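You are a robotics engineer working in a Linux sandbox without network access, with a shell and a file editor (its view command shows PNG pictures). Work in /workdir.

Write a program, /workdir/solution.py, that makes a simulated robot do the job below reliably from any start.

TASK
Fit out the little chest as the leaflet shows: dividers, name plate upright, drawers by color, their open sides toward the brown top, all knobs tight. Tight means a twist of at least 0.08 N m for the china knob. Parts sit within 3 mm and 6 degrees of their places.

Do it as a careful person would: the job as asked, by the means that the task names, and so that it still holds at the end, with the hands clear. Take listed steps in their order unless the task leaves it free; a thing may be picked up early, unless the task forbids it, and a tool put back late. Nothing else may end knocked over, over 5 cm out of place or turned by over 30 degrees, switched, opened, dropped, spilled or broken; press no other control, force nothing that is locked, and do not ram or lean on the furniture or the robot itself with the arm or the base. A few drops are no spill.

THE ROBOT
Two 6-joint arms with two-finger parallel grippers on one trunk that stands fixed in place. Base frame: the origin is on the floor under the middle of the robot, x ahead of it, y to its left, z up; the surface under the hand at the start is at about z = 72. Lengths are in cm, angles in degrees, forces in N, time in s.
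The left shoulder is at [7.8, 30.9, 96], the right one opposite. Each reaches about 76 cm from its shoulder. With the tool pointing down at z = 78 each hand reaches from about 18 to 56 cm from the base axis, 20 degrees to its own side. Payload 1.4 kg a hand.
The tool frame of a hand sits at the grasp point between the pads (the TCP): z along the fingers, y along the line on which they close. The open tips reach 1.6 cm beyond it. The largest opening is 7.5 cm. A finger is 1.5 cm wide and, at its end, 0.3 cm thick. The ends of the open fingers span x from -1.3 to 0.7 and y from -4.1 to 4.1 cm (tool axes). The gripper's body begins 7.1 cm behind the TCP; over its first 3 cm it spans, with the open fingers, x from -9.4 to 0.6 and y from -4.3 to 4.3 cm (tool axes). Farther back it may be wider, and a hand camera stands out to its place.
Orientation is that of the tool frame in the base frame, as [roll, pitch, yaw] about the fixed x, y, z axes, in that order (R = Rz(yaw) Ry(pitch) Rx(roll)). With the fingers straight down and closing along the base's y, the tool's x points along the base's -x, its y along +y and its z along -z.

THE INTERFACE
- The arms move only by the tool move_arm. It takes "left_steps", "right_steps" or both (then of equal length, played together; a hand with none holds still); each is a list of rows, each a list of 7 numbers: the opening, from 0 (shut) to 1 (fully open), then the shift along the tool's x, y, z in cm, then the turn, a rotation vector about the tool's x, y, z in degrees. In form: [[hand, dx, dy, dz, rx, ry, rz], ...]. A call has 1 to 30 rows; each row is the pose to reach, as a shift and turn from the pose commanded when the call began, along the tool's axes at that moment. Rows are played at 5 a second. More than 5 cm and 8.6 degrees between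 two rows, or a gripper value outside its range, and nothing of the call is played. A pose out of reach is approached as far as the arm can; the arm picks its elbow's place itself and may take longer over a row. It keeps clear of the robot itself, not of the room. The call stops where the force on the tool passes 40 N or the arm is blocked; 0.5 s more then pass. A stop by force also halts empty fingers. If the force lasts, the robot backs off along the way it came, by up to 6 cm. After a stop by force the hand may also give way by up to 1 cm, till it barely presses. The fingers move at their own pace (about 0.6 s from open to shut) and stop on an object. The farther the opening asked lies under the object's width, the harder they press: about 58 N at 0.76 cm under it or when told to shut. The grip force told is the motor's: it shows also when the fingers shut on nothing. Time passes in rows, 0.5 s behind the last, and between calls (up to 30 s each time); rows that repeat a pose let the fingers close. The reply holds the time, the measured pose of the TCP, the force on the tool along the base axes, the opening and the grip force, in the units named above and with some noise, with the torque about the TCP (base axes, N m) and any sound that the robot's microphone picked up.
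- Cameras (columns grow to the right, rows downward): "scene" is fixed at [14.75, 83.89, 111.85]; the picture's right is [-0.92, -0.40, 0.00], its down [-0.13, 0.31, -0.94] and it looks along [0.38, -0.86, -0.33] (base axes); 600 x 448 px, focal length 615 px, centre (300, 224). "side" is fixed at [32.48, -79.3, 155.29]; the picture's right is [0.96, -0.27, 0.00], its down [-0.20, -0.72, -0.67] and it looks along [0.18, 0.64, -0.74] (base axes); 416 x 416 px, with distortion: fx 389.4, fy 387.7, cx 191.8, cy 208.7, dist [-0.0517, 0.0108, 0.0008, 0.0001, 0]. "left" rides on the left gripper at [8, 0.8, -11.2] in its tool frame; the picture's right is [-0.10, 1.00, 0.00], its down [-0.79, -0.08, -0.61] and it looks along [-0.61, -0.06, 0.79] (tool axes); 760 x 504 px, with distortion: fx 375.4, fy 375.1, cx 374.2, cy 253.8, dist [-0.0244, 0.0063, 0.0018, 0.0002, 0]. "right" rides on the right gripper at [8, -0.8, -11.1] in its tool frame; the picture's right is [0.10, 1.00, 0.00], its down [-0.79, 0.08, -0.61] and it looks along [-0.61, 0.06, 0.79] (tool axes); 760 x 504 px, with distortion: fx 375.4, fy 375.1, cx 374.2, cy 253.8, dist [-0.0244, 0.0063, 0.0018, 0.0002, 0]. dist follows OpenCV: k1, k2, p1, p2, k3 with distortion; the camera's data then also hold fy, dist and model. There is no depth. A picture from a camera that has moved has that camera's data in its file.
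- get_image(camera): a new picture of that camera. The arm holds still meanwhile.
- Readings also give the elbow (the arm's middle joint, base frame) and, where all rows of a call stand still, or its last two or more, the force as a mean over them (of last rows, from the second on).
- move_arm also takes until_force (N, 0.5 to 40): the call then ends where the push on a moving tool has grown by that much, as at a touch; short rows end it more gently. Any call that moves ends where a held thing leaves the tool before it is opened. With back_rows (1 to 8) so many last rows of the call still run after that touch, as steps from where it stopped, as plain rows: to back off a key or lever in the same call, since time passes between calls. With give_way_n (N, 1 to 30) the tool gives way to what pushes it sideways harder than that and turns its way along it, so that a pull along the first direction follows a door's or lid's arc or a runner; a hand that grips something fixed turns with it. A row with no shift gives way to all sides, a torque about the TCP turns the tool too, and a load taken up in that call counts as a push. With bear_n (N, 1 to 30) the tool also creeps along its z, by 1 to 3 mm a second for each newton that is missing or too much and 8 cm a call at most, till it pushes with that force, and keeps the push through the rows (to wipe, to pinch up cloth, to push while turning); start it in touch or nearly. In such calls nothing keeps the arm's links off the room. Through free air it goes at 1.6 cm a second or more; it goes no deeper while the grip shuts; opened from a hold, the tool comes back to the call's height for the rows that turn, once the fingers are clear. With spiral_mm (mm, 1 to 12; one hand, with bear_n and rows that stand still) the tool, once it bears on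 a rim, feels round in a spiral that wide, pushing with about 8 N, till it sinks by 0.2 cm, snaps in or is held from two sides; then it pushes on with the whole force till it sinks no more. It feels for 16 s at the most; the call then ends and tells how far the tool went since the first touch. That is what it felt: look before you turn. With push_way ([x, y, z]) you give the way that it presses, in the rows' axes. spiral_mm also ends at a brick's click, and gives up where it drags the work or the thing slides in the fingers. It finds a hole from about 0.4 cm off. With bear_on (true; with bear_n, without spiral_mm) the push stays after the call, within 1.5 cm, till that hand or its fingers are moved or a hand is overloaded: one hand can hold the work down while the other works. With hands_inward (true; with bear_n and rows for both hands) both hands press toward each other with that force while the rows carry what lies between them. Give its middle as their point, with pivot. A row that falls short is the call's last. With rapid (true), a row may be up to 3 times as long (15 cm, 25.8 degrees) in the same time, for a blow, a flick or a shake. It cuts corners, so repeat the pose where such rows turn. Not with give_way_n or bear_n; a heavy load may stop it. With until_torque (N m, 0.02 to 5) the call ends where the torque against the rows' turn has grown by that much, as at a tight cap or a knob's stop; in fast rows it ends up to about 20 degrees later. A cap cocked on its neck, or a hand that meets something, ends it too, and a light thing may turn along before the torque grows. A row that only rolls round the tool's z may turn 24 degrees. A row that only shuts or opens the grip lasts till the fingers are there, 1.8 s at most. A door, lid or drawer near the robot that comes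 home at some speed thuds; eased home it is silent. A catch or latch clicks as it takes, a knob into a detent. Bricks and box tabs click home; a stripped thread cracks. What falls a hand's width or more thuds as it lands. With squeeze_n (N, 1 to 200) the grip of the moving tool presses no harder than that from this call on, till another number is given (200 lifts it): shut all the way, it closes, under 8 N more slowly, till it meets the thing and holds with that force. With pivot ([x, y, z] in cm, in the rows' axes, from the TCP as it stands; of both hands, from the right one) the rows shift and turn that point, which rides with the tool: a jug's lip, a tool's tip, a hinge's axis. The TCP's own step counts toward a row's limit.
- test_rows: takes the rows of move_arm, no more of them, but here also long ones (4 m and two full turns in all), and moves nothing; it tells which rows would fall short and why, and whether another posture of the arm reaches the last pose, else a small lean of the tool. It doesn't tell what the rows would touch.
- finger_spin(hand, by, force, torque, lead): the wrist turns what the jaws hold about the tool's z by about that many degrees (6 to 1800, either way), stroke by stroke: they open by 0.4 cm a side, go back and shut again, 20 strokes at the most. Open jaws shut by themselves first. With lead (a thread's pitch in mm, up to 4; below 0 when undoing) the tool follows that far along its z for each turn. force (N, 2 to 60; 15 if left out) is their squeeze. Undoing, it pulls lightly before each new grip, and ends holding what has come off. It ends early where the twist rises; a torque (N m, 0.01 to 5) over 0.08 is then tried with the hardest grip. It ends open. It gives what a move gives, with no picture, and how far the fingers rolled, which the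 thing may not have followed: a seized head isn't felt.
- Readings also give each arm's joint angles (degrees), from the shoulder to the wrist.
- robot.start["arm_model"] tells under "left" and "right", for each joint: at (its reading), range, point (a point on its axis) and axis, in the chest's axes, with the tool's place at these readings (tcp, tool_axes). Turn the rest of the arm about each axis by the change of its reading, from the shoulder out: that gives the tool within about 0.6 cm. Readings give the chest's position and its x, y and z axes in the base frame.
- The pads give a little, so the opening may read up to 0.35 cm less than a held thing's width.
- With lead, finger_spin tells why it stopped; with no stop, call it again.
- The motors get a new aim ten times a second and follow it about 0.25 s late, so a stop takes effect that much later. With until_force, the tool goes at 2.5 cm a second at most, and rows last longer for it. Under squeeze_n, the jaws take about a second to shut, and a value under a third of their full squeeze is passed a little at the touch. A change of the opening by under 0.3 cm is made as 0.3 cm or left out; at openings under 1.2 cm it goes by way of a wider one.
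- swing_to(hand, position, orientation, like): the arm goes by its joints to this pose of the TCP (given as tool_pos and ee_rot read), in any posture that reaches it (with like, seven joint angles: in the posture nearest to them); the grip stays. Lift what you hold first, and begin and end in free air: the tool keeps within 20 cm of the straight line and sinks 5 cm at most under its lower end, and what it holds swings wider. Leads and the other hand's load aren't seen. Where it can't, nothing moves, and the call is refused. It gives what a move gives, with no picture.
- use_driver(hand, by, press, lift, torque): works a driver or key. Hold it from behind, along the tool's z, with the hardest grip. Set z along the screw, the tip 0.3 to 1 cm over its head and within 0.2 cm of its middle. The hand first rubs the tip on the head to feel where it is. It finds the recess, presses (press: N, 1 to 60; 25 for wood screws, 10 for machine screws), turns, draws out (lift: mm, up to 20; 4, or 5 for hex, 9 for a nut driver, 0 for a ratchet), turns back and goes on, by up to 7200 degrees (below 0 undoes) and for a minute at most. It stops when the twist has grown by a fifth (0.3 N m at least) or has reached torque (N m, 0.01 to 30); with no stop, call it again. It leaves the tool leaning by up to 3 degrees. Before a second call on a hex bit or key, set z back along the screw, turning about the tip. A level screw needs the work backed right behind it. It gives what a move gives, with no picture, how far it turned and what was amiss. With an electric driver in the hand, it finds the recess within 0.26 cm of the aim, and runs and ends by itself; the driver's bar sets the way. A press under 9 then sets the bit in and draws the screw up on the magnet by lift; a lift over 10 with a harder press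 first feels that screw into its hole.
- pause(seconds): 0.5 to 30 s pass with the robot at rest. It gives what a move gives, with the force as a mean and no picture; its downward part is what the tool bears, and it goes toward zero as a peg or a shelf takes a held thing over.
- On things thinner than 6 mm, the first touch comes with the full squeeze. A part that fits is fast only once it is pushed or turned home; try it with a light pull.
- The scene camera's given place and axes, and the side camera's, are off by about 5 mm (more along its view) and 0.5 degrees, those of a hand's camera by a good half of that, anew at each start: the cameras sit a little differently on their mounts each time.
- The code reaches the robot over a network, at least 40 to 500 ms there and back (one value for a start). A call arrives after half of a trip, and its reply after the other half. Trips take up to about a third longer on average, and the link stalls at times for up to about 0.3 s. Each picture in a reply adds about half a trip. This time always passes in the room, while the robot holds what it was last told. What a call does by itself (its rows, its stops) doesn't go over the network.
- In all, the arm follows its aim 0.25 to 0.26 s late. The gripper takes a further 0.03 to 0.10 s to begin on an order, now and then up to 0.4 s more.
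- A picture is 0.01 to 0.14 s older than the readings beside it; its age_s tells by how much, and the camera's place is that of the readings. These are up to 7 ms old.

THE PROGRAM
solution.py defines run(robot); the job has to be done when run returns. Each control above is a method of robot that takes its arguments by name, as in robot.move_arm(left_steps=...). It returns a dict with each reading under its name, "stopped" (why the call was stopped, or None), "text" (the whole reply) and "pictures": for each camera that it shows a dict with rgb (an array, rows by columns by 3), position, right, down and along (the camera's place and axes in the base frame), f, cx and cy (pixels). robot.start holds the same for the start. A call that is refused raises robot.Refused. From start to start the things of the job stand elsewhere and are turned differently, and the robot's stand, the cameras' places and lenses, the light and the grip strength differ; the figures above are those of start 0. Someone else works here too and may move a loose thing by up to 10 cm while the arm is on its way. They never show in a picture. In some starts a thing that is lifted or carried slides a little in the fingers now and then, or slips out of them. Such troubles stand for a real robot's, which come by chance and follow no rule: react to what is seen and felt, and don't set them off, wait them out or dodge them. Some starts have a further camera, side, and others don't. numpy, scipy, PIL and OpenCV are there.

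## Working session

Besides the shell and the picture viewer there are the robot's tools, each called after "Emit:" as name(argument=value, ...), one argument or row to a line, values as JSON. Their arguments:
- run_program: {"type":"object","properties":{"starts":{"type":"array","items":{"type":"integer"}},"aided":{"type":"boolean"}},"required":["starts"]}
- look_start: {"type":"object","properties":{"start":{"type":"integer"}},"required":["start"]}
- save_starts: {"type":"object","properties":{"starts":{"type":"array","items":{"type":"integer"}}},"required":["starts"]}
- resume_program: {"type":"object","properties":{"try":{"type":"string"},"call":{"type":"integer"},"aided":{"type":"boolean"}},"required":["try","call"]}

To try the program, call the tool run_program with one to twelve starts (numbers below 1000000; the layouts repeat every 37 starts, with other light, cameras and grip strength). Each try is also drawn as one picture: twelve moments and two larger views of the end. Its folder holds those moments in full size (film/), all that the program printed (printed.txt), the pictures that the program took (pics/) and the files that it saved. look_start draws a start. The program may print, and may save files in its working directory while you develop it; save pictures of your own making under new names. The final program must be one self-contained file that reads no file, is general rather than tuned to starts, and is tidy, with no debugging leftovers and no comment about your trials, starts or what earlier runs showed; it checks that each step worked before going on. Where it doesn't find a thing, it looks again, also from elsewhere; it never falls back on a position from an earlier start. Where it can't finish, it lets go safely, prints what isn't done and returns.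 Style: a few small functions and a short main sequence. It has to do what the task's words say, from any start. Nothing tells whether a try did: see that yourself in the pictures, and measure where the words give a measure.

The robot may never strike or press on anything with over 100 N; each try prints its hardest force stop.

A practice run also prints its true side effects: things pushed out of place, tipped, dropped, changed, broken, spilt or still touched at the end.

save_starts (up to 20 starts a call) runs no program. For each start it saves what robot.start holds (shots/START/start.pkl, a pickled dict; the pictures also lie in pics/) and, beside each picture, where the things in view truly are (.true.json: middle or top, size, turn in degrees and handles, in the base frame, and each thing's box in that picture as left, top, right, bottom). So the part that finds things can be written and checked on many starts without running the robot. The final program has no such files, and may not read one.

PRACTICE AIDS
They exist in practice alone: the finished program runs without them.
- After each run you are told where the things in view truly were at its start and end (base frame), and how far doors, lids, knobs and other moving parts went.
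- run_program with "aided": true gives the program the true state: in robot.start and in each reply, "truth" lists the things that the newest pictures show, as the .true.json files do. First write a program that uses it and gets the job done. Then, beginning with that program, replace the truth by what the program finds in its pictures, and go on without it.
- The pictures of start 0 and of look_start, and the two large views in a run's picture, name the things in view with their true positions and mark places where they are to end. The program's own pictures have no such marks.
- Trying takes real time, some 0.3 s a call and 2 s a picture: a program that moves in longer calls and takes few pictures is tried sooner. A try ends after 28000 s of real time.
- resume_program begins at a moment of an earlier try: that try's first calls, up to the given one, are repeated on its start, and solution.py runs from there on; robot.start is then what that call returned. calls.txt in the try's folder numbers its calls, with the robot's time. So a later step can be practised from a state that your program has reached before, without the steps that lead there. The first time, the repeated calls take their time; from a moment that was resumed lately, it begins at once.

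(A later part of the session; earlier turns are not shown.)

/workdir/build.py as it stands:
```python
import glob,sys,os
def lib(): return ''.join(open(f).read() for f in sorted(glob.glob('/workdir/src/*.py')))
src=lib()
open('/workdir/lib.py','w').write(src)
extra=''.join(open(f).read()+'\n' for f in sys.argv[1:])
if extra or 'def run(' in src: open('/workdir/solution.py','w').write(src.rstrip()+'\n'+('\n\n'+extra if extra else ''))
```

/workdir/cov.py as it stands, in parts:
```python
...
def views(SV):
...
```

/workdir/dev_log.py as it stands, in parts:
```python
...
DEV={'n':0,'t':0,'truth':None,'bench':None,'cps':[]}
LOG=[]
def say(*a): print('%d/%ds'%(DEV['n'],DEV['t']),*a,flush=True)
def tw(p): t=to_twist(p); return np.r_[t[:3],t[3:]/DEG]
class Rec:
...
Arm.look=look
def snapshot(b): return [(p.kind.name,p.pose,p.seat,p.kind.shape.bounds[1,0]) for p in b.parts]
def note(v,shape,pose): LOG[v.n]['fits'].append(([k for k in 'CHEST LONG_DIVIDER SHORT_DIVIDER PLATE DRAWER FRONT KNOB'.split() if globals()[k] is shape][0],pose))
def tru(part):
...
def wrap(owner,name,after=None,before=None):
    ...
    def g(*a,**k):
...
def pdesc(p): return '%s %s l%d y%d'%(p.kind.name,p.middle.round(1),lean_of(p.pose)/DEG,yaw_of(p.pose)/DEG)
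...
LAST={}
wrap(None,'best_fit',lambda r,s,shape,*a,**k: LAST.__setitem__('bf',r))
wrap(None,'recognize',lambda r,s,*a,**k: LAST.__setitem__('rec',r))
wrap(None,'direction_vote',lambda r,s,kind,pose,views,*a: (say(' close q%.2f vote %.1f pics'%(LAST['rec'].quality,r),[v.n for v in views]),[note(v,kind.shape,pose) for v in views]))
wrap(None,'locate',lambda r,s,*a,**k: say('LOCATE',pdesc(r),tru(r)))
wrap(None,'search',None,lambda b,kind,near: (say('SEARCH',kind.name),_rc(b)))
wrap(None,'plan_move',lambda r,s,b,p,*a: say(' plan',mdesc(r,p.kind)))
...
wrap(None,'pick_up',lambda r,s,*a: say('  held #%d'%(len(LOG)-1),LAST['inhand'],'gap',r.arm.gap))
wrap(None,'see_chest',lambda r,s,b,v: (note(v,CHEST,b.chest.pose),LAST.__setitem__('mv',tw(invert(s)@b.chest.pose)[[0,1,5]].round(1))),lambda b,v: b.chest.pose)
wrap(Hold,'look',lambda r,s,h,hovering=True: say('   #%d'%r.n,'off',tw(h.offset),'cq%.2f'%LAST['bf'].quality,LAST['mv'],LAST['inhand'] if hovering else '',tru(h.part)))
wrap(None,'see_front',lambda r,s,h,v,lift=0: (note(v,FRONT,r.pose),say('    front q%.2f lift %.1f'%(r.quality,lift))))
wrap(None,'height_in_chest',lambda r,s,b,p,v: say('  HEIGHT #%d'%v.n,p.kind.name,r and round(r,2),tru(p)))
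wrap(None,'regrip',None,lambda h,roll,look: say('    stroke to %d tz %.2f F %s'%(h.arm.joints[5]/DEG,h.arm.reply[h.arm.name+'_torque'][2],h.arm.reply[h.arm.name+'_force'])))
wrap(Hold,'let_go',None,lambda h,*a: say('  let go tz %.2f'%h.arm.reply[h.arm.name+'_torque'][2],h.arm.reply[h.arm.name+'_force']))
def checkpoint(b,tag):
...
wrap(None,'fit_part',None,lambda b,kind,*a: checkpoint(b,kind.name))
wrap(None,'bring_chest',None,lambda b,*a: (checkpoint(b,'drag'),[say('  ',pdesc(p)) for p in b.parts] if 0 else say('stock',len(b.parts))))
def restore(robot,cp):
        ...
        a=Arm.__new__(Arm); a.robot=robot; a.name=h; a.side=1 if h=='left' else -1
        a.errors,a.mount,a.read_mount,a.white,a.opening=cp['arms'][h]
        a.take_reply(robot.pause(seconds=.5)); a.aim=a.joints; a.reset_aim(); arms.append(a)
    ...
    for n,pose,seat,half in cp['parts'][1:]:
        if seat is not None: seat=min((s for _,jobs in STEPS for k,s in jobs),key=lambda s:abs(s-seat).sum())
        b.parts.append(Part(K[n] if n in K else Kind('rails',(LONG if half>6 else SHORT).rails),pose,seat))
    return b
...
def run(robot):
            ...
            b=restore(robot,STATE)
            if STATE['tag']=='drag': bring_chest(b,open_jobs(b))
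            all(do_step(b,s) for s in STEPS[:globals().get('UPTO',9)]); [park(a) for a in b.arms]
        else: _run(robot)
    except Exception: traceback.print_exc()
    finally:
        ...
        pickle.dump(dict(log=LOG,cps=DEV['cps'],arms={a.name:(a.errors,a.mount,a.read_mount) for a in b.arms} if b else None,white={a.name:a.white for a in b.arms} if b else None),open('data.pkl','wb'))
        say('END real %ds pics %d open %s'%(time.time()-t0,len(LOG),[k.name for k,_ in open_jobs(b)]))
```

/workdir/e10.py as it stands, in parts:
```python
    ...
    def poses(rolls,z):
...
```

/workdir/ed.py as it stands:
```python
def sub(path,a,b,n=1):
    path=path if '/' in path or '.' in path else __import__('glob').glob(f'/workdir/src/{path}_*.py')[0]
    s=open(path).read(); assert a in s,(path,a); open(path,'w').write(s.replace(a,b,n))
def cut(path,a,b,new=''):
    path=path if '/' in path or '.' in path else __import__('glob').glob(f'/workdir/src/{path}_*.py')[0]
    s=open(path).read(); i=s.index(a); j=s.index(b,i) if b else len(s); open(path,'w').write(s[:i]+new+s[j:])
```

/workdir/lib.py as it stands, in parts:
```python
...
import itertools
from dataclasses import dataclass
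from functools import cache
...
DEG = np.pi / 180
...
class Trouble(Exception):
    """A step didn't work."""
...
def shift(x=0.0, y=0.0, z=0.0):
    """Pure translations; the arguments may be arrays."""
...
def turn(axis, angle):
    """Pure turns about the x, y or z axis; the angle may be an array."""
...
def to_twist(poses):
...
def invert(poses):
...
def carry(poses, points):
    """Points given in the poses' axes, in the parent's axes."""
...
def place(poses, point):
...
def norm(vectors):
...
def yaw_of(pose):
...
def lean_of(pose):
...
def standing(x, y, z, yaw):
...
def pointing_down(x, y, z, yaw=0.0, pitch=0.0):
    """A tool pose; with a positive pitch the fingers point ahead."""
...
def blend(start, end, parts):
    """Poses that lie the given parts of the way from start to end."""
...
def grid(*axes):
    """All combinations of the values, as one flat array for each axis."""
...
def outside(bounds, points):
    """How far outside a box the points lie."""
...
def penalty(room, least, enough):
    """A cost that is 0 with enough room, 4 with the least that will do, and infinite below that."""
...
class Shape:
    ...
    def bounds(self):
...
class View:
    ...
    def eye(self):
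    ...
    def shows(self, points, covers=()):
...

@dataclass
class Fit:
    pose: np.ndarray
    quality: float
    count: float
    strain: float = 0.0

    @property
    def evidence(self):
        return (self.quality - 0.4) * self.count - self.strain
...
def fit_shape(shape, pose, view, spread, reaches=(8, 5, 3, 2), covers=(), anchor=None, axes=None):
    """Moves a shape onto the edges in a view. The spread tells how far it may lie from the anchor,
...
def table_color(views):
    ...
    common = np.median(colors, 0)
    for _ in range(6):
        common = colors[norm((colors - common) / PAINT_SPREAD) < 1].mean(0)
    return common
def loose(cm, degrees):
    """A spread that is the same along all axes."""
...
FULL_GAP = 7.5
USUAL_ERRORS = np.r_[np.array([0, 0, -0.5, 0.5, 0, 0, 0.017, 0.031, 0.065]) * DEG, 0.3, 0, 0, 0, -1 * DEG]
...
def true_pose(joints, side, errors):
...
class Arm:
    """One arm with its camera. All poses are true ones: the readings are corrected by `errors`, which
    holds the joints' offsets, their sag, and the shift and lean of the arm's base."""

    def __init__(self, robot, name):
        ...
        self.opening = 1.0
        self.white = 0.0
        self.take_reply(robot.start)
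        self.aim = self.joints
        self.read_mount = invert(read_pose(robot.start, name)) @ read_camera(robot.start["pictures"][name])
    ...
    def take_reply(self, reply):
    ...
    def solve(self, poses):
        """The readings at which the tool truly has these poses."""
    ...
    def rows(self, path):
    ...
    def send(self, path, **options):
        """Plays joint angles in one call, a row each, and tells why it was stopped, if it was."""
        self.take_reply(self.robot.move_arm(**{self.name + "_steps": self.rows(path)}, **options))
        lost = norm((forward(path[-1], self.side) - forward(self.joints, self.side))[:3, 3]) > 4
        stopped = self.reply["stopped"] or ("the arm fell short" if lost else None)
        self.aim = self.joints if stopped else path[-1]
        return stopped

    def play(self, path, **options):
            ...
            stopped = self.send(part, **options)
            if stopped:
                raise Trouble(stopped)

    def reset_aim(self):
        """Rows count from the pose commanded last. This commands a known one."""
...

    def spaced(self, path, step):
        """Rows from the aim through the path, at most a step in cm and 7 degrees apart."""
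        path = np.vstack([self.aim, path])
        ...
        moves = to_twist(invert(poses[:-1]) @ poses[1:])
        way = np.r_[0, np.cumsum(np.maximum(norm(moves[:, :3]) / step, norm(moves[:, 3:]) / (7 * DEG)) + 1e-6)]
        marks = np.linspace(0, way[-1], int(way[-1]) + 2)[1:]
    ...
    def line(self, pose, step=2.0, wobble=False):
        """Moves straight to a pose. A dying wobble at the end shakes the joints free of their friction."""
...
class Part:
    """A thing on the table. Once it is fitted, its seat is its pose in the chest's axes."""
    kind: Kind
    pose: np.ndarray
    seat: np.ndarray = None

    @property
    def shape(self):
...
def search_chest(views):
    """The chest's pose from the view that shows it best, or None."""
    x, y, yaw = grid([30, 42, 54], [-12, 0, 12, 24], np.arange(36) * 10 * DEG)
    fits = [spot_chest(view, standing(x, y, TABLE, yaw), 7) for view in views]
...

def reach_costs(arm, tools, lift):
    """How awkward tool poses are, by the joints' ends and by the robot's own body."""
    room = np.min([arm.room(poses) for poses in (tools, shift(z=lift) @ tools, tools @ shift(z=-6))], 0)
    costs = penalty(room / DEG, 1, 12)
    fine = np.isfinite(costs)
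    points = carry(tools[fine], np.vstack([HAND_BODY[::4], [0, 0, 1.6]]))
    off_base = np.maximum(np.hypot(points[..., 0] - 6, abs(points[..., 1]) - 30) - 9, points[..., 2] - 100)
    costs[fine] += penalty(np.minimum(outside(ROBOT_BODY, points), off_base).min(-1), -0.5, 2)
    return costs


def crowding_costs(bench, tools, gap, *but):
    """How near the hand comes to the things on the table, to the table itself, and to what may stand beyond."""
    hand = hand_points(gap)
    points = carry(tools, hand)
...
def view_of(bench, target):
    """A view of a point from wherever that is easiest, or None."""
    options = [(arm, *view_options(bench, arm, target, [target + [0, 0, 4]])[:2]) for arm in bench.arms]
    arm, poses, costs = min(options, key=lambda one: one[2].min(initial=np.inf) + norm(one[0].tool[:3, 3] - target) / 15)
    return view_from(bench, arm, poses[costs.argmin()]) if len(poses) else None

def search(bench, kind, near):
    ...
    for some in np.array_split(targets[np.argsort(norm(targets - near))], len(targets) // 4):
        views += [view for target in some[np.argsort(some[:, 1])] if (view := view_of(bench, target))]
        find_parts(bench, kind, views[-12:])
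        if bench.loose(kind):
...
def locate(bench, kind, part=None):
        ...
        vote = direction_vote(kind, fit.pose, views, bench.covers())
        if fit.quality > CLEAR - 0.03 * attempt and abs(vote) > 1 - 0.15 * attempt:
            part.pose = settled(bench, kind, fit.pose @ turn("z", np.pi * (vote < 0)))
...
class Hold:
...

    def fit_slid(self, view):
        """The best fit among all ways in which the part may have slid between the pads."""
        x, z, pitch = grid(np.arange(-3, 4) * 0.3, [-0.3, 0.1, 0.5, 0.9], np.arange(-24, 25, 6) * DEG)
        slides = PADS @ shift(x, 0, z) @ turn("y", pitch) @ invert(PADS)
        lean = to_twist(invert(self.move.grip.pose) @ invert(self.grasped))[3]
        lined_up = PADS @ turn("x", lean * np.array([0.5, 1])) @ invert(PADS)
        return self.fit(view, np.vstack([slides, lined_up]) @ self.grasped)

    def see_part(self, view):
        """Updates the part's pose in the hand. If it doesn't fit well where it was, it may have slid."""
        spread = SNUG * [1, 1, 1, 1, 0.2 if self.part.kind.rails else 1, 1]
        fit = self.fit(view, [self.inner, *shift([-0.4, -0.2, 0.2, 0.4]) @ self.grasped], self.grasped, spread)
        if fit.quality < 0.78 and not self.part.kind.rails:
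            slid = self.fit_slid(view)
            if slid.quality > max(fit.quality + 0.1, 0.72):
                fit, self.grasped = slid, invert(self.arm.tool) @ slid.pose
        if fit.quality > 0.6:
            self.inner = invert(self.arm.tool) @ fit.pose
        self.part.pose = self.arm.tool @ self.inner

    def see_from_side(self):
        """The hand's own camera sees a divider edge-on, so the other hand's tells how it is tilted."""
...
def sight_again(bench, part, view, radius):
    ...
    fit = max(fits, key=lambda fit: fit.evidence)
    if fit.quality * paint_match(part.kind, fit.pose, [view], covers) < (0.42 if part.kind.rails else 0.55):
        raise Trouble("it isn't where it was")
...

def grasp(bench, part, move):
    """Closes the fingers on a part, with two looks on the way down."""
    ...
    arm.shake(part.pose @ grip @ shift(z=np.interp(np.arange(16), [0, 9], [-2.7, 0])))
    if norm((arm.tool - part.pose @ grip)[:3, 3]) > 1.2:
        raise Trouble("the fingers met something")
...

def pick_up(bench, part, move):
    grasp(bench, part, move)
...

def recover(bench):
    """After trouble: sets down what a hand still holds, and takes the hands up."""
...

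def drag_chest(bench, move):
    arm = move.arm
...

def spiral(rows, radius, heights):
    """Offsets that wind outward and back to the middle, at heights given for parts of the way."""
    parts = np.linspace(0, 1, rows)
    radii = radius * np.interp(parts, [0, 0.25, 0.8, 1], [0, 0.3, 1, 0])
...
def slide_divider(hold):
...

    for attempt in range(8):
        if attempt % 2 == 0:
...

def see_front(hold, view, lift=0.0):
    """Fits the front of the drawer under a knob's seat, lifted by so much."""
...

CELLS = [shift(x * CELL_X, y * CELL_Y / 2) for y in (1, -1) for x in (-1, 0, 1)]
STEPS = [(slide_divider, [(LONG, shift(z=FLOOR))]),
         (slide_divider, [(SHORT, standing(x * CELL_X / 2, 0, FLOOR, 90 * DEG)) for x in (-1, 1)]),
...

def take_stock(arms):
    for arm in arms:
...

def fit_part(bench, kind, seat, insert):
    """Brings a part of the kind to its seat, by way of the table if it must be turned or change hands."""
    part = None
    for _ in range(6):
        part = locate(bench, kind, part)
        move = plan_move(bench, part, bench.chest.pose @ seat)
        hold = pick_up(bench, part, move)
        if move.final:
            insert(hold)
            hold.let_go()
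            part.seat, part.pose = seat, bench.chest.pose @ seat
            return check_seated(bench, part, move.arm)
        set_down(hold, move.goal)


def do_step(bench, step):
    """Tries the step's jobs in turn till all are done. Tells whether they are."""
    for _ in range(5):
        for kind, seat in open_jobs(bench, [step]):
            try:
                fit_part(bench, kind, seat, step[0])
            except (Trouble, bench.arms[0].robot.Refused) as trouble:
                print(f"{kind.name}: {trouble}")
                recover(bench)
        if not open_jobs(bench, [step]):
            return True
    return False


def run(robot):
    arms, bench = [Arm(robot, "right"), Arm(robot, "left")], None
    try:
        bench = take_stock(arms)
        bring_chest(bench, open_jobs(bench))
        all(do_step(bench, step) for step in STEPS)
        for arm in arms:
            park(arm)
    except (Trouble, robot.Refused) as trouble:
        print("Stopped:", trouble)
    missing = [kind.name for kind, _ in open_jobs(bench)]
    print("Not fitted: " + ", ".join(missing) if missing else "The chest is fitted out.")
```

View /workdir/v/m.png

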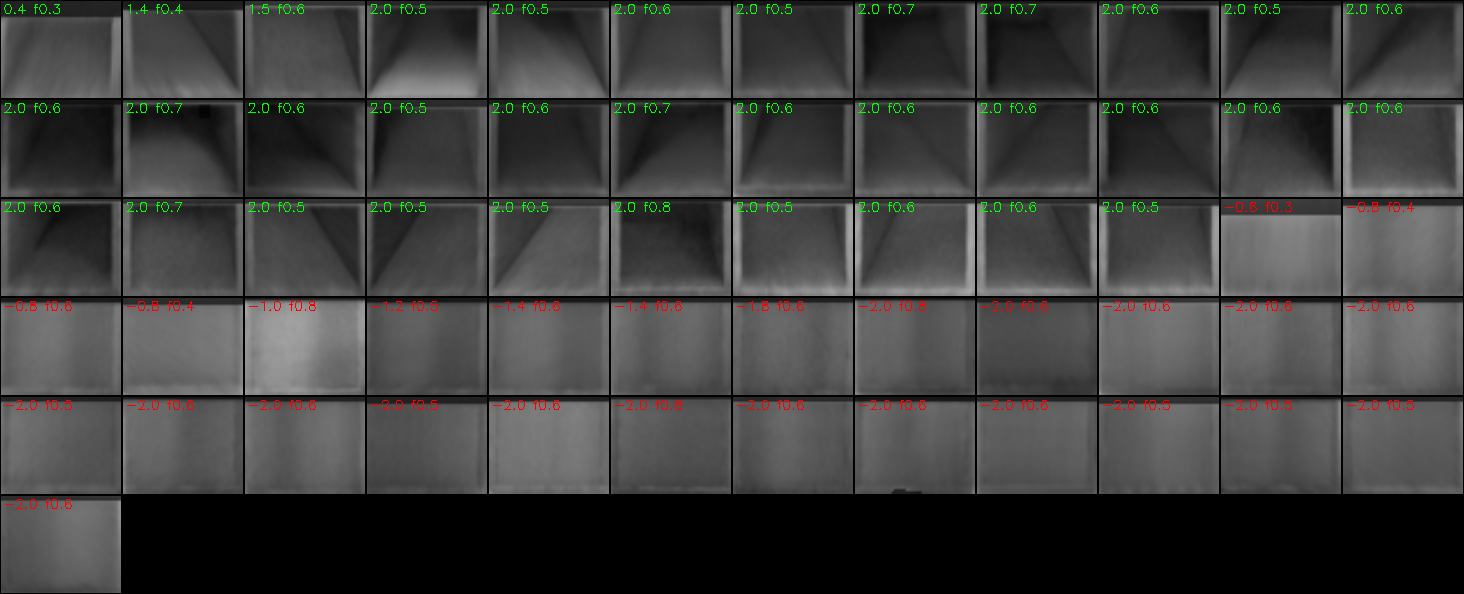

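```bash
cd /workdir && python - <<'E'
from ed import *
# arm: refusals become troubles, failed poses are remembered
sub('30','''        self.white = 0.0
        self.take_reply(robot.start)''','''        self.white = 0.0
        self.failed = []
        self.take_reply(robot.start)''')
sub('30','''and the shift and lean of the arm's base."""''','''and the shift and lean of the arm's base.
    `failed` lists the tool poses that have led to trouble."""''')
sub('30','''        self.take_reply(self.robot.move_arm(**{self.name + "_steps": self.rows(path)}, **options))
''','''        try:
            self.take_reply(self.robot.move_arm(**{self.name + "_steps": self.rows(path)}, **options))
        except self.robot.Refused as refusal:
            return str(refusal)
''')
sub('30','''            if stopped:
                raise Trouble(stopped)''','''            if stopped:
                self.failed.append(true_pose(path[-1], self.side, self.errors))
                raise Trouble(stopped)''')
sub('30','''    def spaced(self, path, step):
        """Rows from the aim through the path, at most a step in cm and 7 degrees apart."""''','''    def spaced(self, path, step, degrees=7):
        """Rows from the aim through the path, at most a step in cm and so many degrees apart."""''')
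sub('30','/ (7 * DEG))','/ (degrees * DEG))')
sub('45','''Once it is fitted, its seat is its pose in the chest's axes."""''','''Once it is fitted, its seat is its pose in the chest's axes.
    It is done when it has been found home or tight there."""''')
sub('45','''    seat: np.ndarray = None
''','''    seat: np.ndarray = None
    done: bool = False
''')
cut('70','def reach_costs','def crowding_costs','''def reach_costs(arm, tools, lift):
    """How awkward tool poses are: by the joints' ends, by the robot's own body, and by trouble that they led to."""
    room = np.min([arm.room(poses) for poses in (tools, shift(z=lift) @ tools, tools @ shift(z=-6))], 0)
    costs = penalty(room / DEG, 1, 12)
    fine = np.isfinite(costs)
    points = carry(tools[fine], np.vstack([HAND_BODY[::4], [0, 0, 1.6]]))
    off_base = np.maximum(np.hypot(points[..., 0] - 6, abs(points[..., 1]) - 30) - 7.5, points[..., 2] - 98.5)
    costs[fine] += penalty(np.minimum(outside(ROBOT_BODY, points), off_base).min(-1), 1, 3.5)
    for pose in arm.failed:
        costs += 4 * (abs(tools - pose) < [0.4, 0.4, 0.4, 7]).all((1, 2))
    return costs


''')
sub('75','''or None."""
    options''','''or None."""
    options''')
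sub('75','''    """A view of a point from wherever that is easiest, or None."""''','''    """A view of a point from wherever that is easiest."""''')
sub('75','''    return view_from(bench, arm, poses[costs.argmin()]) if len(poses) else None''','''    if not len(poses):
        raise Trouble("no hand can look there")
    return view_from(bench, arm, poses[costs.argmin()])''')
sub('75','''        views += [view for target in some[np.argsort(some[:, 1])] if (view := view_of(bench, target))]
''','''        for target in some[np.argsort(some[:, 1])]:
            with contextlib.suppress(Trouble):
                views.append(view_of(bench, target))
''')
sub('75','''        if fit.quality > CLEAR - 0.03 * attempt and abs(vote) > 1 - 0.15 * attempt:''','''        expected = norm(place(fit.pose, kind.shape.middle) - near) < 1
        if fit.quality > CLEAR - 0.07 * expected - 0.03 * attempt and abs(vote) > 1.1 - 0.15 * attempt:''')
cut('80','    def fit_slid','    def see_from_side','''    def fit_slid(self, view):
        """The best fit among all ways in which the part may have slid between the pads."""
        x, z, pitch = grid(np.arange(-3, 4) * 0.3, [-0.3, 0.1, 0.5, 0.9], np.arange(-24, 25, 6) * DEG)
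        return self.fit(view, PADS @ shift(x, 0, z) @ turn("y", pitch) @ invert(PADS) @ self.grasped)

    def see_part(self, view):
        """Updates the part's pose in the hand. It may have shifted there, or lined up with leaning pads."""
        spread = SNUG * [1, 1, 1, 1, 0.2 if self.part.kind.rails else 1, 1]
        lean = to_twist(invert(self.move.grip.pose) @ invert(self.grasped))[3]
        shifts = shift(*grid([-0.5, -0.25, 0, 0.25, 0.5], [0], [0, 0.4]))
        fit = self.fit(view, [self.inner, *shifts @ self.grasped], self.grasped, spread)
        if abs(lean) > 3 * DEG:
            lined_up = self.fit(view, PADS @ turn("x", lean * np.array([0.5, 1])) @ invert(PADS) @ self.grasped)
            if lined_up.quality > fit.quality:
                fit, self.grasped = lined_up, invert(self.arm.tool) @ lined_up.pose
        if fit.quality > 0.6:
            self.inner = invert(self.arm.tool) @ fit.pose
        self.part.pose = self.arm.tool @ self.inner

''')
cut('80','    if fit.quality * paint_match(part.kind, fit.pose, [view]','def grasp','''    quality = fit.quality * paint_match(part.kind, fit.pose, [view], covers)
    old, new = place(part.pose, part.kind.spot), place(fit.pose, part.kind.spot)
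    if quality > (0.33 if norm(new - old) < 0.7 else DOUBTFUL):
        part.pose = standing(*new, yaw_of(fit.pose @ invert(part.pose))) @ shift(*-old) @ part.pose
    elif quality < 0.25 and view.shows(carry(part.pose, part.shape.points), covers).mean() > 0.7:
        raise Trouble("it isn't where it was")


''')
cut('80','    if norm((arm.tool - part.pose @ grip)[:3, 3]) > 1.2:','def pick_up','''    arm.failed.append(move.tool)
    if norm((arm.tool - part.pose @ grip)[:3, 3]) > 1.2:
        raise Trouble("the fingers met something")
    arm.set_gap(0, rows=5, squeeze_n=200)
    if not -0.45 < arm.gap - move.grip.width < (0.5 if move.final and not part.kind.rails else 1.2) or arm.gap < 0.15:
        raise Trouble("the fingers didn't close on it")
    arm.failed.pop()


''')
cut('80','def recover','def drag_chest','''def put_aside(hold):
    """Sets a part down where the hand can do that most easily."""
    bench, arm, part = hold.bench, hold.arm, hold.part
    arm.line(shift(z=3) @ arm.tool)
    stands = free_stands(bench, part, ())
    costs = hold_costs(bench, part, stands)[:, bench.arms.index(arm), part.kind.grips.index(hold.move.grip), 0, 0]
    if np.isfinite(costs).any():
        set_down(hold, stands[(costs + lean_of(stands)).argmin()])


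def recover(bench):
    """After trouble: sets down what a hand still holds, and takes the hands up."""
    hold, bench.hold = bench.hold, None
    for arm in bench.arms:
        with contextlib.suppress(Trouble):
            if hold and hold.arm is arm and arm.gap > max(hold.move.grip.width - 0.6, 0.15):
                put_aside(hold)
        with contextlib.suppress(Trouble):
            if arm.tool[2, 3] < TRAVEL - 1.5:
                arm.set_gap(arm.gap + 1.5)
                arm.line(arm.tool @ shift(z=-3))
                rise(arm)
        arm.reset_aim()


''')
sub('85','''    for _ in range(6):
        hold.hover(shift(z=entry''','''    for _ in range(4):
        hold.hover(shift(z=entry''')
sub('85','for attempt in range(8):','for attempt in range(6):')
cut('85','def see_front',None,'''def drawer_under(bench, seat):
    return min((part for part in bench.fitted() if part.kind in DRAWERS), key=lambda part: norm((part.seat - seat)[:2, 3]))


def see_front(hold, view):
    """Fits the front of the drawer under a knob's seat."""
    drawer = drawer_under(hold.bench, hold.seat)
    spread = np.array([0.15, 0.15, 0.05, 0.3 * DEG, 0.3 * DEG, 2 * DEG])
    return fit_shape(FRONT, drawer.pose, view, spread, (4, 3, 2), hold.bench.covers(drawer, hold.bench.chest))


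def caught_stud(hold):
    """Tries the knob with a light pull: on its stud, it takes the drawer along."""
    if hold.offset[2, 3] > 1.4:
        return False
    hold.arm.shake(hold.at(shift(z=np.interp(np.arange(11), [0, 6], [1, 2.7]))))
    view = hold.look(hovering=False)
    lift = height_in_chest(hold.bench, drawer_under(hold.bench, hold.seat), view)
    return lift > max(0.8, hold.offset[2, 3] - THREAD - 0.5)


def start_knob(hold):
    """Sets the knob on its stud, with the wrist wound back, and gives it a first turn."""
    hold.seat = hold.seat @ turn("z", yaws_for(hold.arm, hold.at, -ROLL_END))
    lower_into(hold, 1.0, spiral(44, 0.25, [(0, 2), (0.07, 1.3), (0.33, 0), (1, -0.3)]), caught_stud)
    hold.bench.hold = None
    with contextlib.suppress(Trouble):
        hold.arm.shake(hold.at(shift(z=np.linspace(2.2, 0, 9))))
        turn_knob(hold.arm, hold.at, SQUEEZE)


def yaws_for(arm, tools_at, rolls):
    """The turns about a knob at which the wrist has these rolls. `tools_at` gives tool poses for offsets from it."""
    yaws = np.arange(-180, 180) * DEG
    all_rolls = arm.solve(tools_at(turn("z", yaws)))[:, 5]
    order = np.argsort(all_rolls)
    return np.interp(rolls, all_rolls[order], np.unwrap(yaws[order]))


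def rolled(arm, tools_at, end, height):
    """Joint angles that turn the hand about a knob till the wrist has rolled to an end."""
    return arm.solve(tools_at(standing(0, 0, height, yaws_for(arm, tools_at, np.linspace(arm.aim[5], end, 40)))))


def turn_knob(arm, tools_at, squeeze):
    """One stroke of the wrist. Tells whether the twist has stopped it."""
    path = arm.spaced(rolled(arm, tools_at, ROLL_END, -0.4), 2.0, 7.5)[:30]
    return "torque" in (arm.send(path, until_torque=TIGHT, squeeze_n=squeeze) or "")


def regrip(bench, arm, tools_at, squeeze):
    """Winds the open hand back above a knob and closes it on the knob. Tells whether that is there."""
    arm.play(arm.spaced(rolled(arm, tools_at, -ROLL_END, 2.6), 1.2, 18), rapid=True)
    see_chest(bench, arm.look())
    arm.shake(tools_at(standing(0, 0, np.interp(np.arange(12), [0, 6], [2.4, 0.15]), yaws_for(arm, tools_at, -ROLL_END))))
    arm.set_gap(0, rows=2, squeeze_n=squeeze)
    return 1.9 < arm.gap < 2.6


def tighten_knob(bench, knob):
    """Turns a knob stroke by stroke, till the twist has stopped a stroke and then stops a fresh grip at once."""
    def tools_at(offsets):
        return knob.pose @ offsets @ KNOBS.grips[0].pose

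    costs = np.minimum(fitting_costs(bench, knob, knob.pose[None])[0].min((1, 2)), 12)
    arm = bench.arms[np.argmin(costs + [norm(arm.tool[:3, 3] - knob.middle) / 2 for arm in bench.arms])]
    arm.opening = KNOB_GAP / FULL_GAP
    if norm(arm.tool[:2, 3] - knob.middle[:2]) > 3:
        travel(bench, arm, tools_at(standing(0, 0, 4, yaws_for(arm, tools_at, -ROLL_END))))
    stopped, misses = False, 0
    for stroke in range(20):
        squeeze = SQUEEZE + 2 * max(stroke - 13, 0)
        misses = 0 if regrip(bench, arm, tools_at, squeeze) else misses + 1
        stopped_before, stopped = stopped, not misses and turn_knob(arm, tools_at, squeeze)
        arm.set_gap(KNOB_GAP, rows=2)
        if stopped_before and stopped and arm.aim[5] < 45 * DEG - ROLL_END:
            return arm.line(shift(z=5) @ arm.tool, step=1.5)
        if misses == 3:
            knob.seat = None
            raise Trouble("it isn't on its stud")
    raise Trouble("it doesn't get tight")


def height_in_chest(bench, part, view):
    """How far above its seat a view shows a fitted part. That is not a number if the part doesn't show."""
    shape = FRONT if part.kind in DRAWERS else part.kind.shape
    spread = np.array([0.12, 0.12, 0.2, 1.5 * DEG, 1.5 * DEG, 2 * DEG])
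    fits = [fit_shape(shape, part.pose @ shift(z=z), view, spread, (5, 3, 2), bench.covers(part))
            for z in np.arange(0, 4.6, 0.3)]
    fit = max(fits, key=lambda fit: fit.evidence + 0.05 * fit.count * (fit is fits[0]))
    return place(invert(part.pose) @ fit.pose, shape.middle)[2] - shape.middle[2] if fit.quality > 0.45 else np.nan


def press_home(bench, part):
    """Presses a part down with the shut fingertips, beside its middle."""
    top = place(part.pose, (1.5, 0, part.shape.boxes[0, 1, 2] if part.kind in DRAWERS else part.shape.bounds[1, 2]))
    tools = pointing_down(*top, np.arange(0, 360, 15) * DEG, 11 * DEG) @ shift(z=-1.6)
    costs = np.array([reach_costs(arm, tools, 4) for arm in bench.arms])
    which, way = np.unravel_index(costs.argmin(), costs.shape)
    arm, tool = bench.arms[which], tools[way]
    arm.opening = 0.0
    travel(bench, arm, shift(z=5) @ tool)
    arm.shake(shift(z=np.linspace(4.5, -1.2, 18)) @ tool)
    arm.line(shift(z=6) @ tool)


def check_home(bench, part):
    """Looks whether a fitted part is home, from elsewhere if it doesn't seem so, and then presses it.
    If that doesn't help, it counts as loose again."""
    above = [arm for arm in bench.arms if norm(arm.tool[:2, 3] - part.middle[:2]) < 9]
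    for attempt in range(5):
        if attempt in (2, 4):
            press_home(bench, part)
        view = above.pop().look() if above else view_of(bench, part.middle)
        see_chest(bench, view)
        if height_in_chest(bench, part, view) < 0.4 + 0.05 * attempt:
            return
    part.seat = None
    raise Trouble("it isn't home")


''')
sub('85','''fitting

def spiral''','''fitting

THREAD = 0.7
TIGHT = 0.12
SQUEEZE = 20
KNOB_GAP = 4.6
ROLL_END = 106 * DEG


def spiral''')
cut('90','STEPS = [','def take_stock','''STEPS = [Step([(LONG, shift(z=FLOOR))], slide_divider),
         Step([(SHORT, standing(x * CELL_X / 2, 0, FLOOR, 90 * DEG)) for x in (-1, 1)], slide_divider),
         Step([(NAME_PLATE, shift(0, 6.85, RIM))], pin_plate),
         Step([(kind, shift(z=0.95) @ cell) for kind, cell in zip(DRAWERS, CELLS)], slide_drawer),
         Step([(KNOBS, shift(z=6.15) @ cell) for cell in CELLS], start_knob, tighten_knob)]


def open_jobs(bench, steps=STEPS):
    done = [part.seat for part in bench.fitted() if part.done] if bench else []
    return [(kind, seat) for step in steps for kind, seat in step.jobs if not any(seat is one for one in done)]


''')
sub('90','''CELLS = [''','''@dataclass
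class Step:
    """A step of the leaflet: its jobs, which are pairs of a kind and a seat, how a part is put in, and what ends it."""
    jobs: list
    insert: Callable
    finish: Callable = check_home


CELLS = [''')
sub('00','from dataclasses','from collections.abc import Callable\nfrom dataclasses')
cut('90','def fit_part',None,'''def fit_part(bench, kind, seat, insert):
    """Brings a part of the kind to its seat, by way of the table if it must be turned or change hands."""
    part = None
    for _ in range(6):
        part = locate(bench, kind, part)
        move = plan_move(bench, part, bench.chest.pose @ seat)
        hold = pick_up(bench, part, move)
        if move.final:
            insert(hold)
            hold.let_go()
            part.seat, part.pose = seat, bench.chest.pose @ seat
            return part
        set_down(hold, move.goal)
    raise Trouble("it doesn't come to lie so that it can be fitted")


def do_step(bench, step):
    """Tries the step's jobs in turn till all are done."""
    for _ in range(6):
        if not any(part.kind in DRAWERS for part in bench.fitted()):
            bring_chest(bench, open_jobs(bench))
        for kind, seat in open_jobs(bench, [step]):
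            try:
                seated = [part for part in bench.fitted() if part.seat is seat]
                part = seated[0] if seated else fit_part(bench, kind, seat, step.insert)
                step.finish(bench, part)
                part.done = True
            except Trouble as trouble:
                print(f"{kind.name}: {trouble}")
                recover(bench)
        if not open_jobs(bench, [step]):
            return
    raise Trouble("a step can't be finished")


def run(robot):
    arms, bench = [Arm(robot, "right"), Arm(robot, "left")], None
    try:
        bench = take_stock(arms)
        for step in STEPS:
            do_step(bench, step)
    except Trouble as trouble:
        print("Stopped:", trouble)
    for arm in arms:
        with contextlib.suppress(Trouble):
            park(arm)
    missing = [kind.name for kind, _ in open_jobs(bench)]
    print("Not done: " + ", ".join(missing) if missing else "The chest is fitted out.")
''')
E
cat p1.py | cut -c1-240
```

```text
from lib import *
import pickle,sys,time
np.set_printoptions(precision=1,suppress=True,linewidth=200)
K={k.name:k for k in KINDS}
def arms():
    out=[]
    for h in ('right','left'):
        a=Arm.__new__(Arm); a.name=h; a.side=1 if h=='left' else -1; a.errors=USUAL_ERRORS; out.append(a)
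    return out
def bench_of(s):
    chest,B,P=pickle.load(open(f'v/bench{s}.pkl','rb')); b=Bench(arms(),chest,B)
    if s==49: P=[(n,p) for n,p in P if n!='short divider']+[('short divider',standing(38,y,BOARD,0)) for y in(-20,-25.3)]
    for n,p in P:
        if n=='knob': p=p@turn('z',np.arctan2(p[2,1],p[2,0]))
        if lean_of(p)<8*DEG: p=standing(*p[:2,3],b.level(p[:3,3]),yaw_of(p))
        else: p=shift(z=max(0,TABLE-carry(p,K[n].shape.points if n!='knob' else KNOB.rings.reshape(-1,3))[:,2].min()))@p
        b.parts.append(Part(K[n],p))
    return b
def desc(m):
    t=m.grip.pose; lean=to_twist(invert(m.part@t)@m.tool)[3]/DEG
    return '%s%s%s'%(m.arm.name[0].upper(),'' if abs(t[2,2]+1)<.01 else '/s%d'%round(np.arccos(np.clip(-t[2,2],-1,1))/DEG),'/l%d'%round(lean) if abs(lean)>1 else '')
if __name__=='__main__':
  for s in eval(sys.argv[1]):
    b=bench_of(s); t0=time.time(); w0=working_costs(b,b.chest.pose[None],JOBS)[0]; m=plan_drag(b,JOBS); c0=b.chest.pose
    if m: b.move_chest(m.goal)
    print(s,c0[:2,3],round(yaw_of(c0)/DEG),'w%.0f'%w0,'->',(b.chest.pose[:2,3],round(yaw_of(invert(c0)@m.goal)/DEG),desc(m),'w%.0f'%working_costs(b,b.chest.pose[None],JOBS)[0]) if m else None,'%.0fs'%(time.time()-t0))
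    out=[]; t0=time.time()
    for kind,seat in JOBS:
        p=b.loose(kind)[0]; o=kind.name[:3]+':'
        for i in range(4):
            try: m=plan_move(b,p,seat)
            except Trouble: o+='FAIL';p.seat=seat;p.pose=b.chest.pose@seat;break
            o+=desc(m)+'>'*(not m.final); p.pose=m.goal
            if kind is KNOBS: p.pose=p.pose@turn('z',np.arctan2(p.pose[2,1],p.pose[2,0]))
            if m.final: p.seat=seat; break
        else: o+='LOOP';p.seat=seat
        out.append(o)
    print('   ',*out,'%.0fs'%(time.time()-t0),flush=True)
```

```bash
cd /workdir && python - <<'E'
from ed import *
D='dev_log.py'
sub(D,"def say(*a): print('%d/%ds'%(DEV['n'],DEV['t']),*a,flush=True)","""import builtins
LOGF=open('log.txt','w')
def say(*a): builtins.print('%d/%ds'%(DEV['n'],DEV['t']),*a,flush=True,file=LOGF)
def print(*a): say('!!',*a); builtins.print('%ds'%DEV['t'],' '.join(map(str,a))[:70])""")
sub(D,"(p.kind.name,p.pose,p.seat,p.kind.shape.bounds[1,0]) for p in b.parts]","(p.kind.name,p.pose,p.seat,p.kind.shape.bounds[1,0]) for p in b.parts]")
sub(D,"wrap(None,'best_fit',lambda r,s,shape,*a,**k: LAST.__setitem__('bf',r))\n","")
sub(D,"(note(v,CHEST,b.chest.pose),","(note(v,CHEST,b.chest.pose),LAST.__setitem__('cq',r),")
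sub(D,"LAST['bf'].quality","LAST['cq']")
sub(D,"lambda r,s,h,v,lift=0: (note(v,FRONT,r.pose),say('    front q%.2f lift %.1f'%(r.quality,lift))))","lambda r,s,h,v: (note(v,FRONT,r.pose),say('    front q%.2f'%r.quality,tw(invert(drawer_under(h.bench,h.seat).pose)@r.pose)[:3])))")
cut(D,"wrap(None,'regrip'","wrap(Hold,'let_go'","""def _kn(b,t): return Part(KNOBS,t(np.eye(4))@invert(KNOBS.grips[0].pose))
wrap(None,'regrip',lambda r,s,b,a,t,q: say('    regrip #%d'%(len(LOG)-1),'cq%.2f'%LAST['cq'],LAST['mv'],(invert(_kn(b,t).pose)@a.tool@invert(KNOBS.grips[0].pose))[:3,3],'gap',a.gap,tru(_kn(b,t))))
wrap(None,'turn_knob',lambda r,s,a,*_: say('    stroke to %d tz %.2f F %s'%(a.joints[5]/DEG,a.reply[a.name+'_torque'][2],a.reply[a.name+'_force'])))
wrap(None,'press_home',None,lambda b,p: print('PRESS',p.kind.name))
""")
sub(D,"wrap(None,'bring_chest',None,lambda b,*a: (checkpoint(b,'drag'),[say('  ',pdesc(p)) for p in b.parts] if 0 else say('stock',len(b.parts))))","wrap(None,'take_stock',lambda b,*a: (checkpoint(b,'stock'),say('stock',len(b.parts))))")
sub(D,"say('SEARCH',kind.name)","print('SEARCH',kind.name)")
sub(D,"a.errors,a.mount,a.read_mount,a.white,a.opening=cp['arms'][h]","a.errors,a.mount,a.read_mount,a.white,a.opening=cp['arms'][h]; a.failed=[]")
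sub(D,"(s for _,jobs in STEPS for k,s in jobs)","(s for k,s in open_jobs(None))")
sub(D,".rails),pose,seat))",".rails),pose,seat,seat is not None))")
cut(D,"            if STATE['tag']=='drag'","        else: _run","""            [do_step(b,s) for s in STEPS[:globals().get('UPTO',9)] if open_jobs(b,[s])]; [park(a) for a in b.arms]
""")
sub(D,"except Exception: traceback.print_exc()","except Exception as e: traceback.print_exc(file=LOGF); print(repr(e))")
sub(D,"say('END real %ds pics %d open %s'%(time.time()-t0,len(LOG),[k.name for k,_ in open_jobs(b)]))","print('END real %ds pics %d open %d'%(time.time()-t0,len(LOG),len(open_jobs(b))))")
sub('p1.py',"a.errors=USUAL_ERRORS;","a.errors=USUAL_ERRORS; a.failed=[];")
E
cat > p1c.py <<'E'
from p1 import *
for s in eval(sys.argv[1]):
    b=bench_of(s); t0=time.time(); o=[]
    for step in STEPS:
        J=open_jobs(b)
        for it in range(4 if step is not STEPS[4] else 0):
            m=plan_drag(b,J)
            if not m: break
            way=blend(m.part,m.goal,np.linspace(0,1,7)); bl=[p for p,k in in_the_way(b,way[None]).items() if k[0]]
            for p in bl:
                try: a=plan_move(b,p,m.goal@dict(J)[p.kind],way); p.pose=a.goal; o.append('aside '+p.kind.name[:4]+':'+desc(a))
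                except Trouble: o.append('FAIL '+p.kind.name)
            if not bl: b.move_chest(m.goal); o.append('DRAG %s %s y%d w%.0f'%(desc(m),m.goal[:2,3],yaw_of(m.goal)/DEG,working_costs(b,b.chest.pose[None],J)[0]))
        for kind,seat in step.jobs:
            p=min(b.loose(kind),key=lambda p:norm(p.middle-b.chest.middle)); t=kind.name[:3]+':'
            for i in range(4):
                try: m=plan_move(b,p,b.chest.pose@seat)
                except Trouble: t+='FAIL';break
                t+=desc(m)+'>'*(not m.final); p.pose=m.goal
                if m.final: break
                p.pose=settled(b,kind,p.pose)
            else: t+='LOOP'
            p.seat=seat;p.pose=b.chest.pose@seat;p.done=True;o.append(t)
    print(s,*o,'%.0fs'%(time.time()-t0),flush=True)
E
python build.py dev_log.py; (OMP_NUM_THREADS=1 python p1c.py "[37,38,41,43,49,51]" >/tmp/a 2>&1 & OMP_NUM_THREADS=1 python p1c.py "[57,63,65,66,69,72]" >/tmp/b 2>&1; wait; cat /tmp/a /tmp/b)
```

```text
37 DRAG R [ 42.9 -11.4] y12 w11 lon:R/l-15 sho:R sho:R/l8 nam:R red:L yel:L/s45>R gre:L/s43>R/s11 pin:L/s43/l-8>R tea:L>R gre:L>R kno:R/s11 kno:R/s11 kno:R/s11 kno:R/s11 kno:R/s11 kno:R/s11 63s
38 lon:R sho:R/s22 sho:R nam:R/s15>L red:L yel:L/s11 gre:L pin:L tea:L gre:L kno:L/s11 kno:L/s11 kno:L/s140>R/s90>R/s42>L/s11 kno:R/s11>L/s11 kno:R/s11 kno:R/s11 95s
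41 FAIL grey drawer FAIL grey drawer FAIL grey drawer FAIL grey drawer lon:L/s22/l-8 aside knob:R/s11 DRAG L [38.5 11.9] y138 w17 sho:R/s11 sho:R/s11 nam:R/s15>L red:L yel:L gre:L pin:L tea:L gre:L/s110>L/s45>L kno:R/s42>L/s11 kno:L/s11 kno:L/s74>L/s42>L/s11 kno:R/s11>L/s11 kno:L/s11 kno:L/s11 133s
43 DRAG R/s15 [46.5  4.8] y83 w26 lon:R/s11/l22 sho:R/s11 sho:R/s22 nam:R>R/s11 red:L/s11 yel:L/s45>L gre:L pin:L/s45>L/s22 tea:L/s11 gre:L kno:R/s11 kno:L/s30>L/s11 kno:R/s30>L/s42>L/s11 kno:R/s11 kno:R/s30>L/s42>L/s11 kno:R/s11>L/s42>L/s11 61s
49 DRAG L [34.7  8.7] y44 w5 lon:R sho:R sho:R nam:R red:L yel:L/s110>R/s43>R gre:L pin:L tea:L gre:L/s43>L kno:R/s11 kno:FAIL kno:L/s11 kno:R/s11 kno:L/s11 kno:R/s11>L/s11 78s
51 DRAG L [37.6  8.2] y-3 w18 lon:R/l8 sho:R sho:R/s11 nam:R>L/s25>L red:L yel:L/s11 gre:L/s11 pin:L/s110>L/s45>L tea:L gre:L kno:L/s138>L/s90>L/s42>L/s11 kno:L/s11 kno:R/s11>L/s11 kno:R/s11 kno:R/s11 kno:R/s11 111s
57 DRAG L [43.3  4.2] y-84 w22 lon:R/l22 sho:R/s11 sho:R/s11 nam:R/s15>L/s25>L/s11 red:L yel:L/s45>L gre:L/s11 pin:L/s45>L tea:L gre:L kno:L/s30>L/s11 kno:L/s42>L/s11 kno:R/s30>R/s11 kno:R/s11>L/s42>L/s11 kno:R/s11 kno:R/s11 70s
63 DRAG R [35.5  4.4] y-9 w15 lon:R sho:R sho:R nam:FAIL red:L yel:L gre:L/s20>L pin:L tea:L gre:L kno:L/s11 kno:L/s11 kno:R/s30>L/s11 kno:R/s11 kno:R/s11 kno:R/s33>L/s11 87s
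65 DRAG R [38.9  0.1] y-50 w6 lon:R/l8 sho:R sho:R nam:R/s11 red:L yel:L/s11 gre:L/s11>L pin:L/s90>L/s45>L tea:L gre:L kno:R/s11 kno:R/s11 kno:R/s11 kno:R/s11 kno:R/s11 kno:R/s11 54s
66 DRAG R [37.4 -1.1] y-150 w12 lon:R sho:R sho:R nam:R red:L yel:L gre:L pin:L tea:L gre:L kno:L/s11 kno:R/s11 kno:R/s11 kno:R/s11 kno:R/s11 kno:R/s11 50s
69 DRAG R [40.2 -0.1] y142 w9 lon:R/l8 sho:R sho:R nam:R red:L yel:L/s11 gre:L/s90/l8>L/s43>L pin:L/s22>L/s11 tea:L gre:L kno:R/s90>R/s42>R/s11 kno:R/s11 kno:R/s11 kno:R/s11 kno:R/s11 kno:R/s11 67s
72 DRAG L [41.8 10.6] y171 w23 lon:R/s11/l15 sho:R/s22 sho:R/s11 nam:R/s11 red:L/s11 yel:L/s43/l-15>L gre:L pin:L/s22 tea:L gre:L kno:L/s11 kno:L/s11 kno:R/s11 kno:R/s11>L/s11 kno:R/s11>L/s11 kno:R/s11>L/s11 61s
```

```bash
cd /workdir && cat > p3.py <<'E'
from p1 import *
import lib
def why(b,p):
    out=[]
    for a in b.arms:
        T=np.array([p.pose@tw@leaning(g,l) for g in p.kind.grips for tw in p.kind.twins for l in (LEANS if p.kind in DRAWERS else LEANS[:1])]); T=T[(T[:,2,2]<-.5)&(abs(T[:,2,1])<.6)]
        room=np.min([a.room(x) for x in (T,shift(z=2.5)@T,T@shift(z=-6))],0)/DEG
        P=carry(T,np.vstack([HAND_BODY[::4],[0,0,1.6]])); body=outside(ROBOT_BODY,P).min(1)
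        cr=np.isfinite(crowding_costs(b,T,min(g.width for g in p.kind.grips)+1.8,p))
        out.append((a.name,len(T),(room>1).sum(),((room>1)&cr).sum(),'best body',body[(room>1)&cr].max(initial=-9).round(1),'uncrowded',cr.sum()))
    print(p.kind.name,p.middle,round(lean_of(p.pose)/DEG),round(yaw_of(p.pose)/DEG),*[' '.join(map(str,o)) for o in out],sep='\n   ')
for s,kind in ((41,DRAWERS[5]),(49,KNOBS),(63,NAME_PLATE)):
    b=bench_of(s)
    if s!=41: b.move_chest(plan_drag(b,open_jobs(b)).goal)
    print(s,b.chest.middle)
    for p in b.loose(kind):
        if not np.isfinite(taking_costs(b,p)[0].min()) or s!=49: why(b,p); print(taking_costs(b,p)[0].min())
E
python p3.py; cat truth.py | head -20
```

```text
41 [42.9 17.8 75. ]
grey drawer
   [29.5 27.8 74.4]
   87
   36
   right 144 16 4 best body 3.8 uncrowded 60
   left 144 80 28 best body 7.1 uncrowded 60
5.120747220093174
49 [33.7  9.8 75. ]
knob
   [20.9 -2.4 73. ]
   178
   93
   right 108 61 44 best body -1.0 uncrowded 70
   left 108 56 43 best body -1.3 uncrowded 70
inf
63 [35.8  6.  75. ]
name plate
   [ 22.  -36.4  72.5]
   0
   21
   right 32 18 18 best body 0.4 uncrowded 32
   left 32 0 0 best body -9.0 uncrowded 32
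inf
import json,glob,pickle
def truth(i):
    out=[]
    for f in glob.glob(f'shots/{i}/pics/*.true.json'):
        for t in json.load(open(f))['things']:
            if not any(o['name']==t['name'] and o['centre']==t['centre'] for o in out): out.append(t)
    return sorted(out,key=lambda t:t['name'])
if __name__=='__main__':
  for i in range(37):
    s=pickle.load(open(f'shots/{i}/start.pkl','rb'))
    T=truth(i)
    f=[t for t in T if 'frame' in t['name']][0]
    ld=[t for t in T if 'long' in t['name']]
    odd=[(t['name'][:9],t['tilt']) for t in T if t['tilt']>2]
    print(i,len(T),'side' in s['pictures'],f['centre'],f['yaw'],'L',[(t['centre'][:2],t['yaw']) for t in ld],odd)
```

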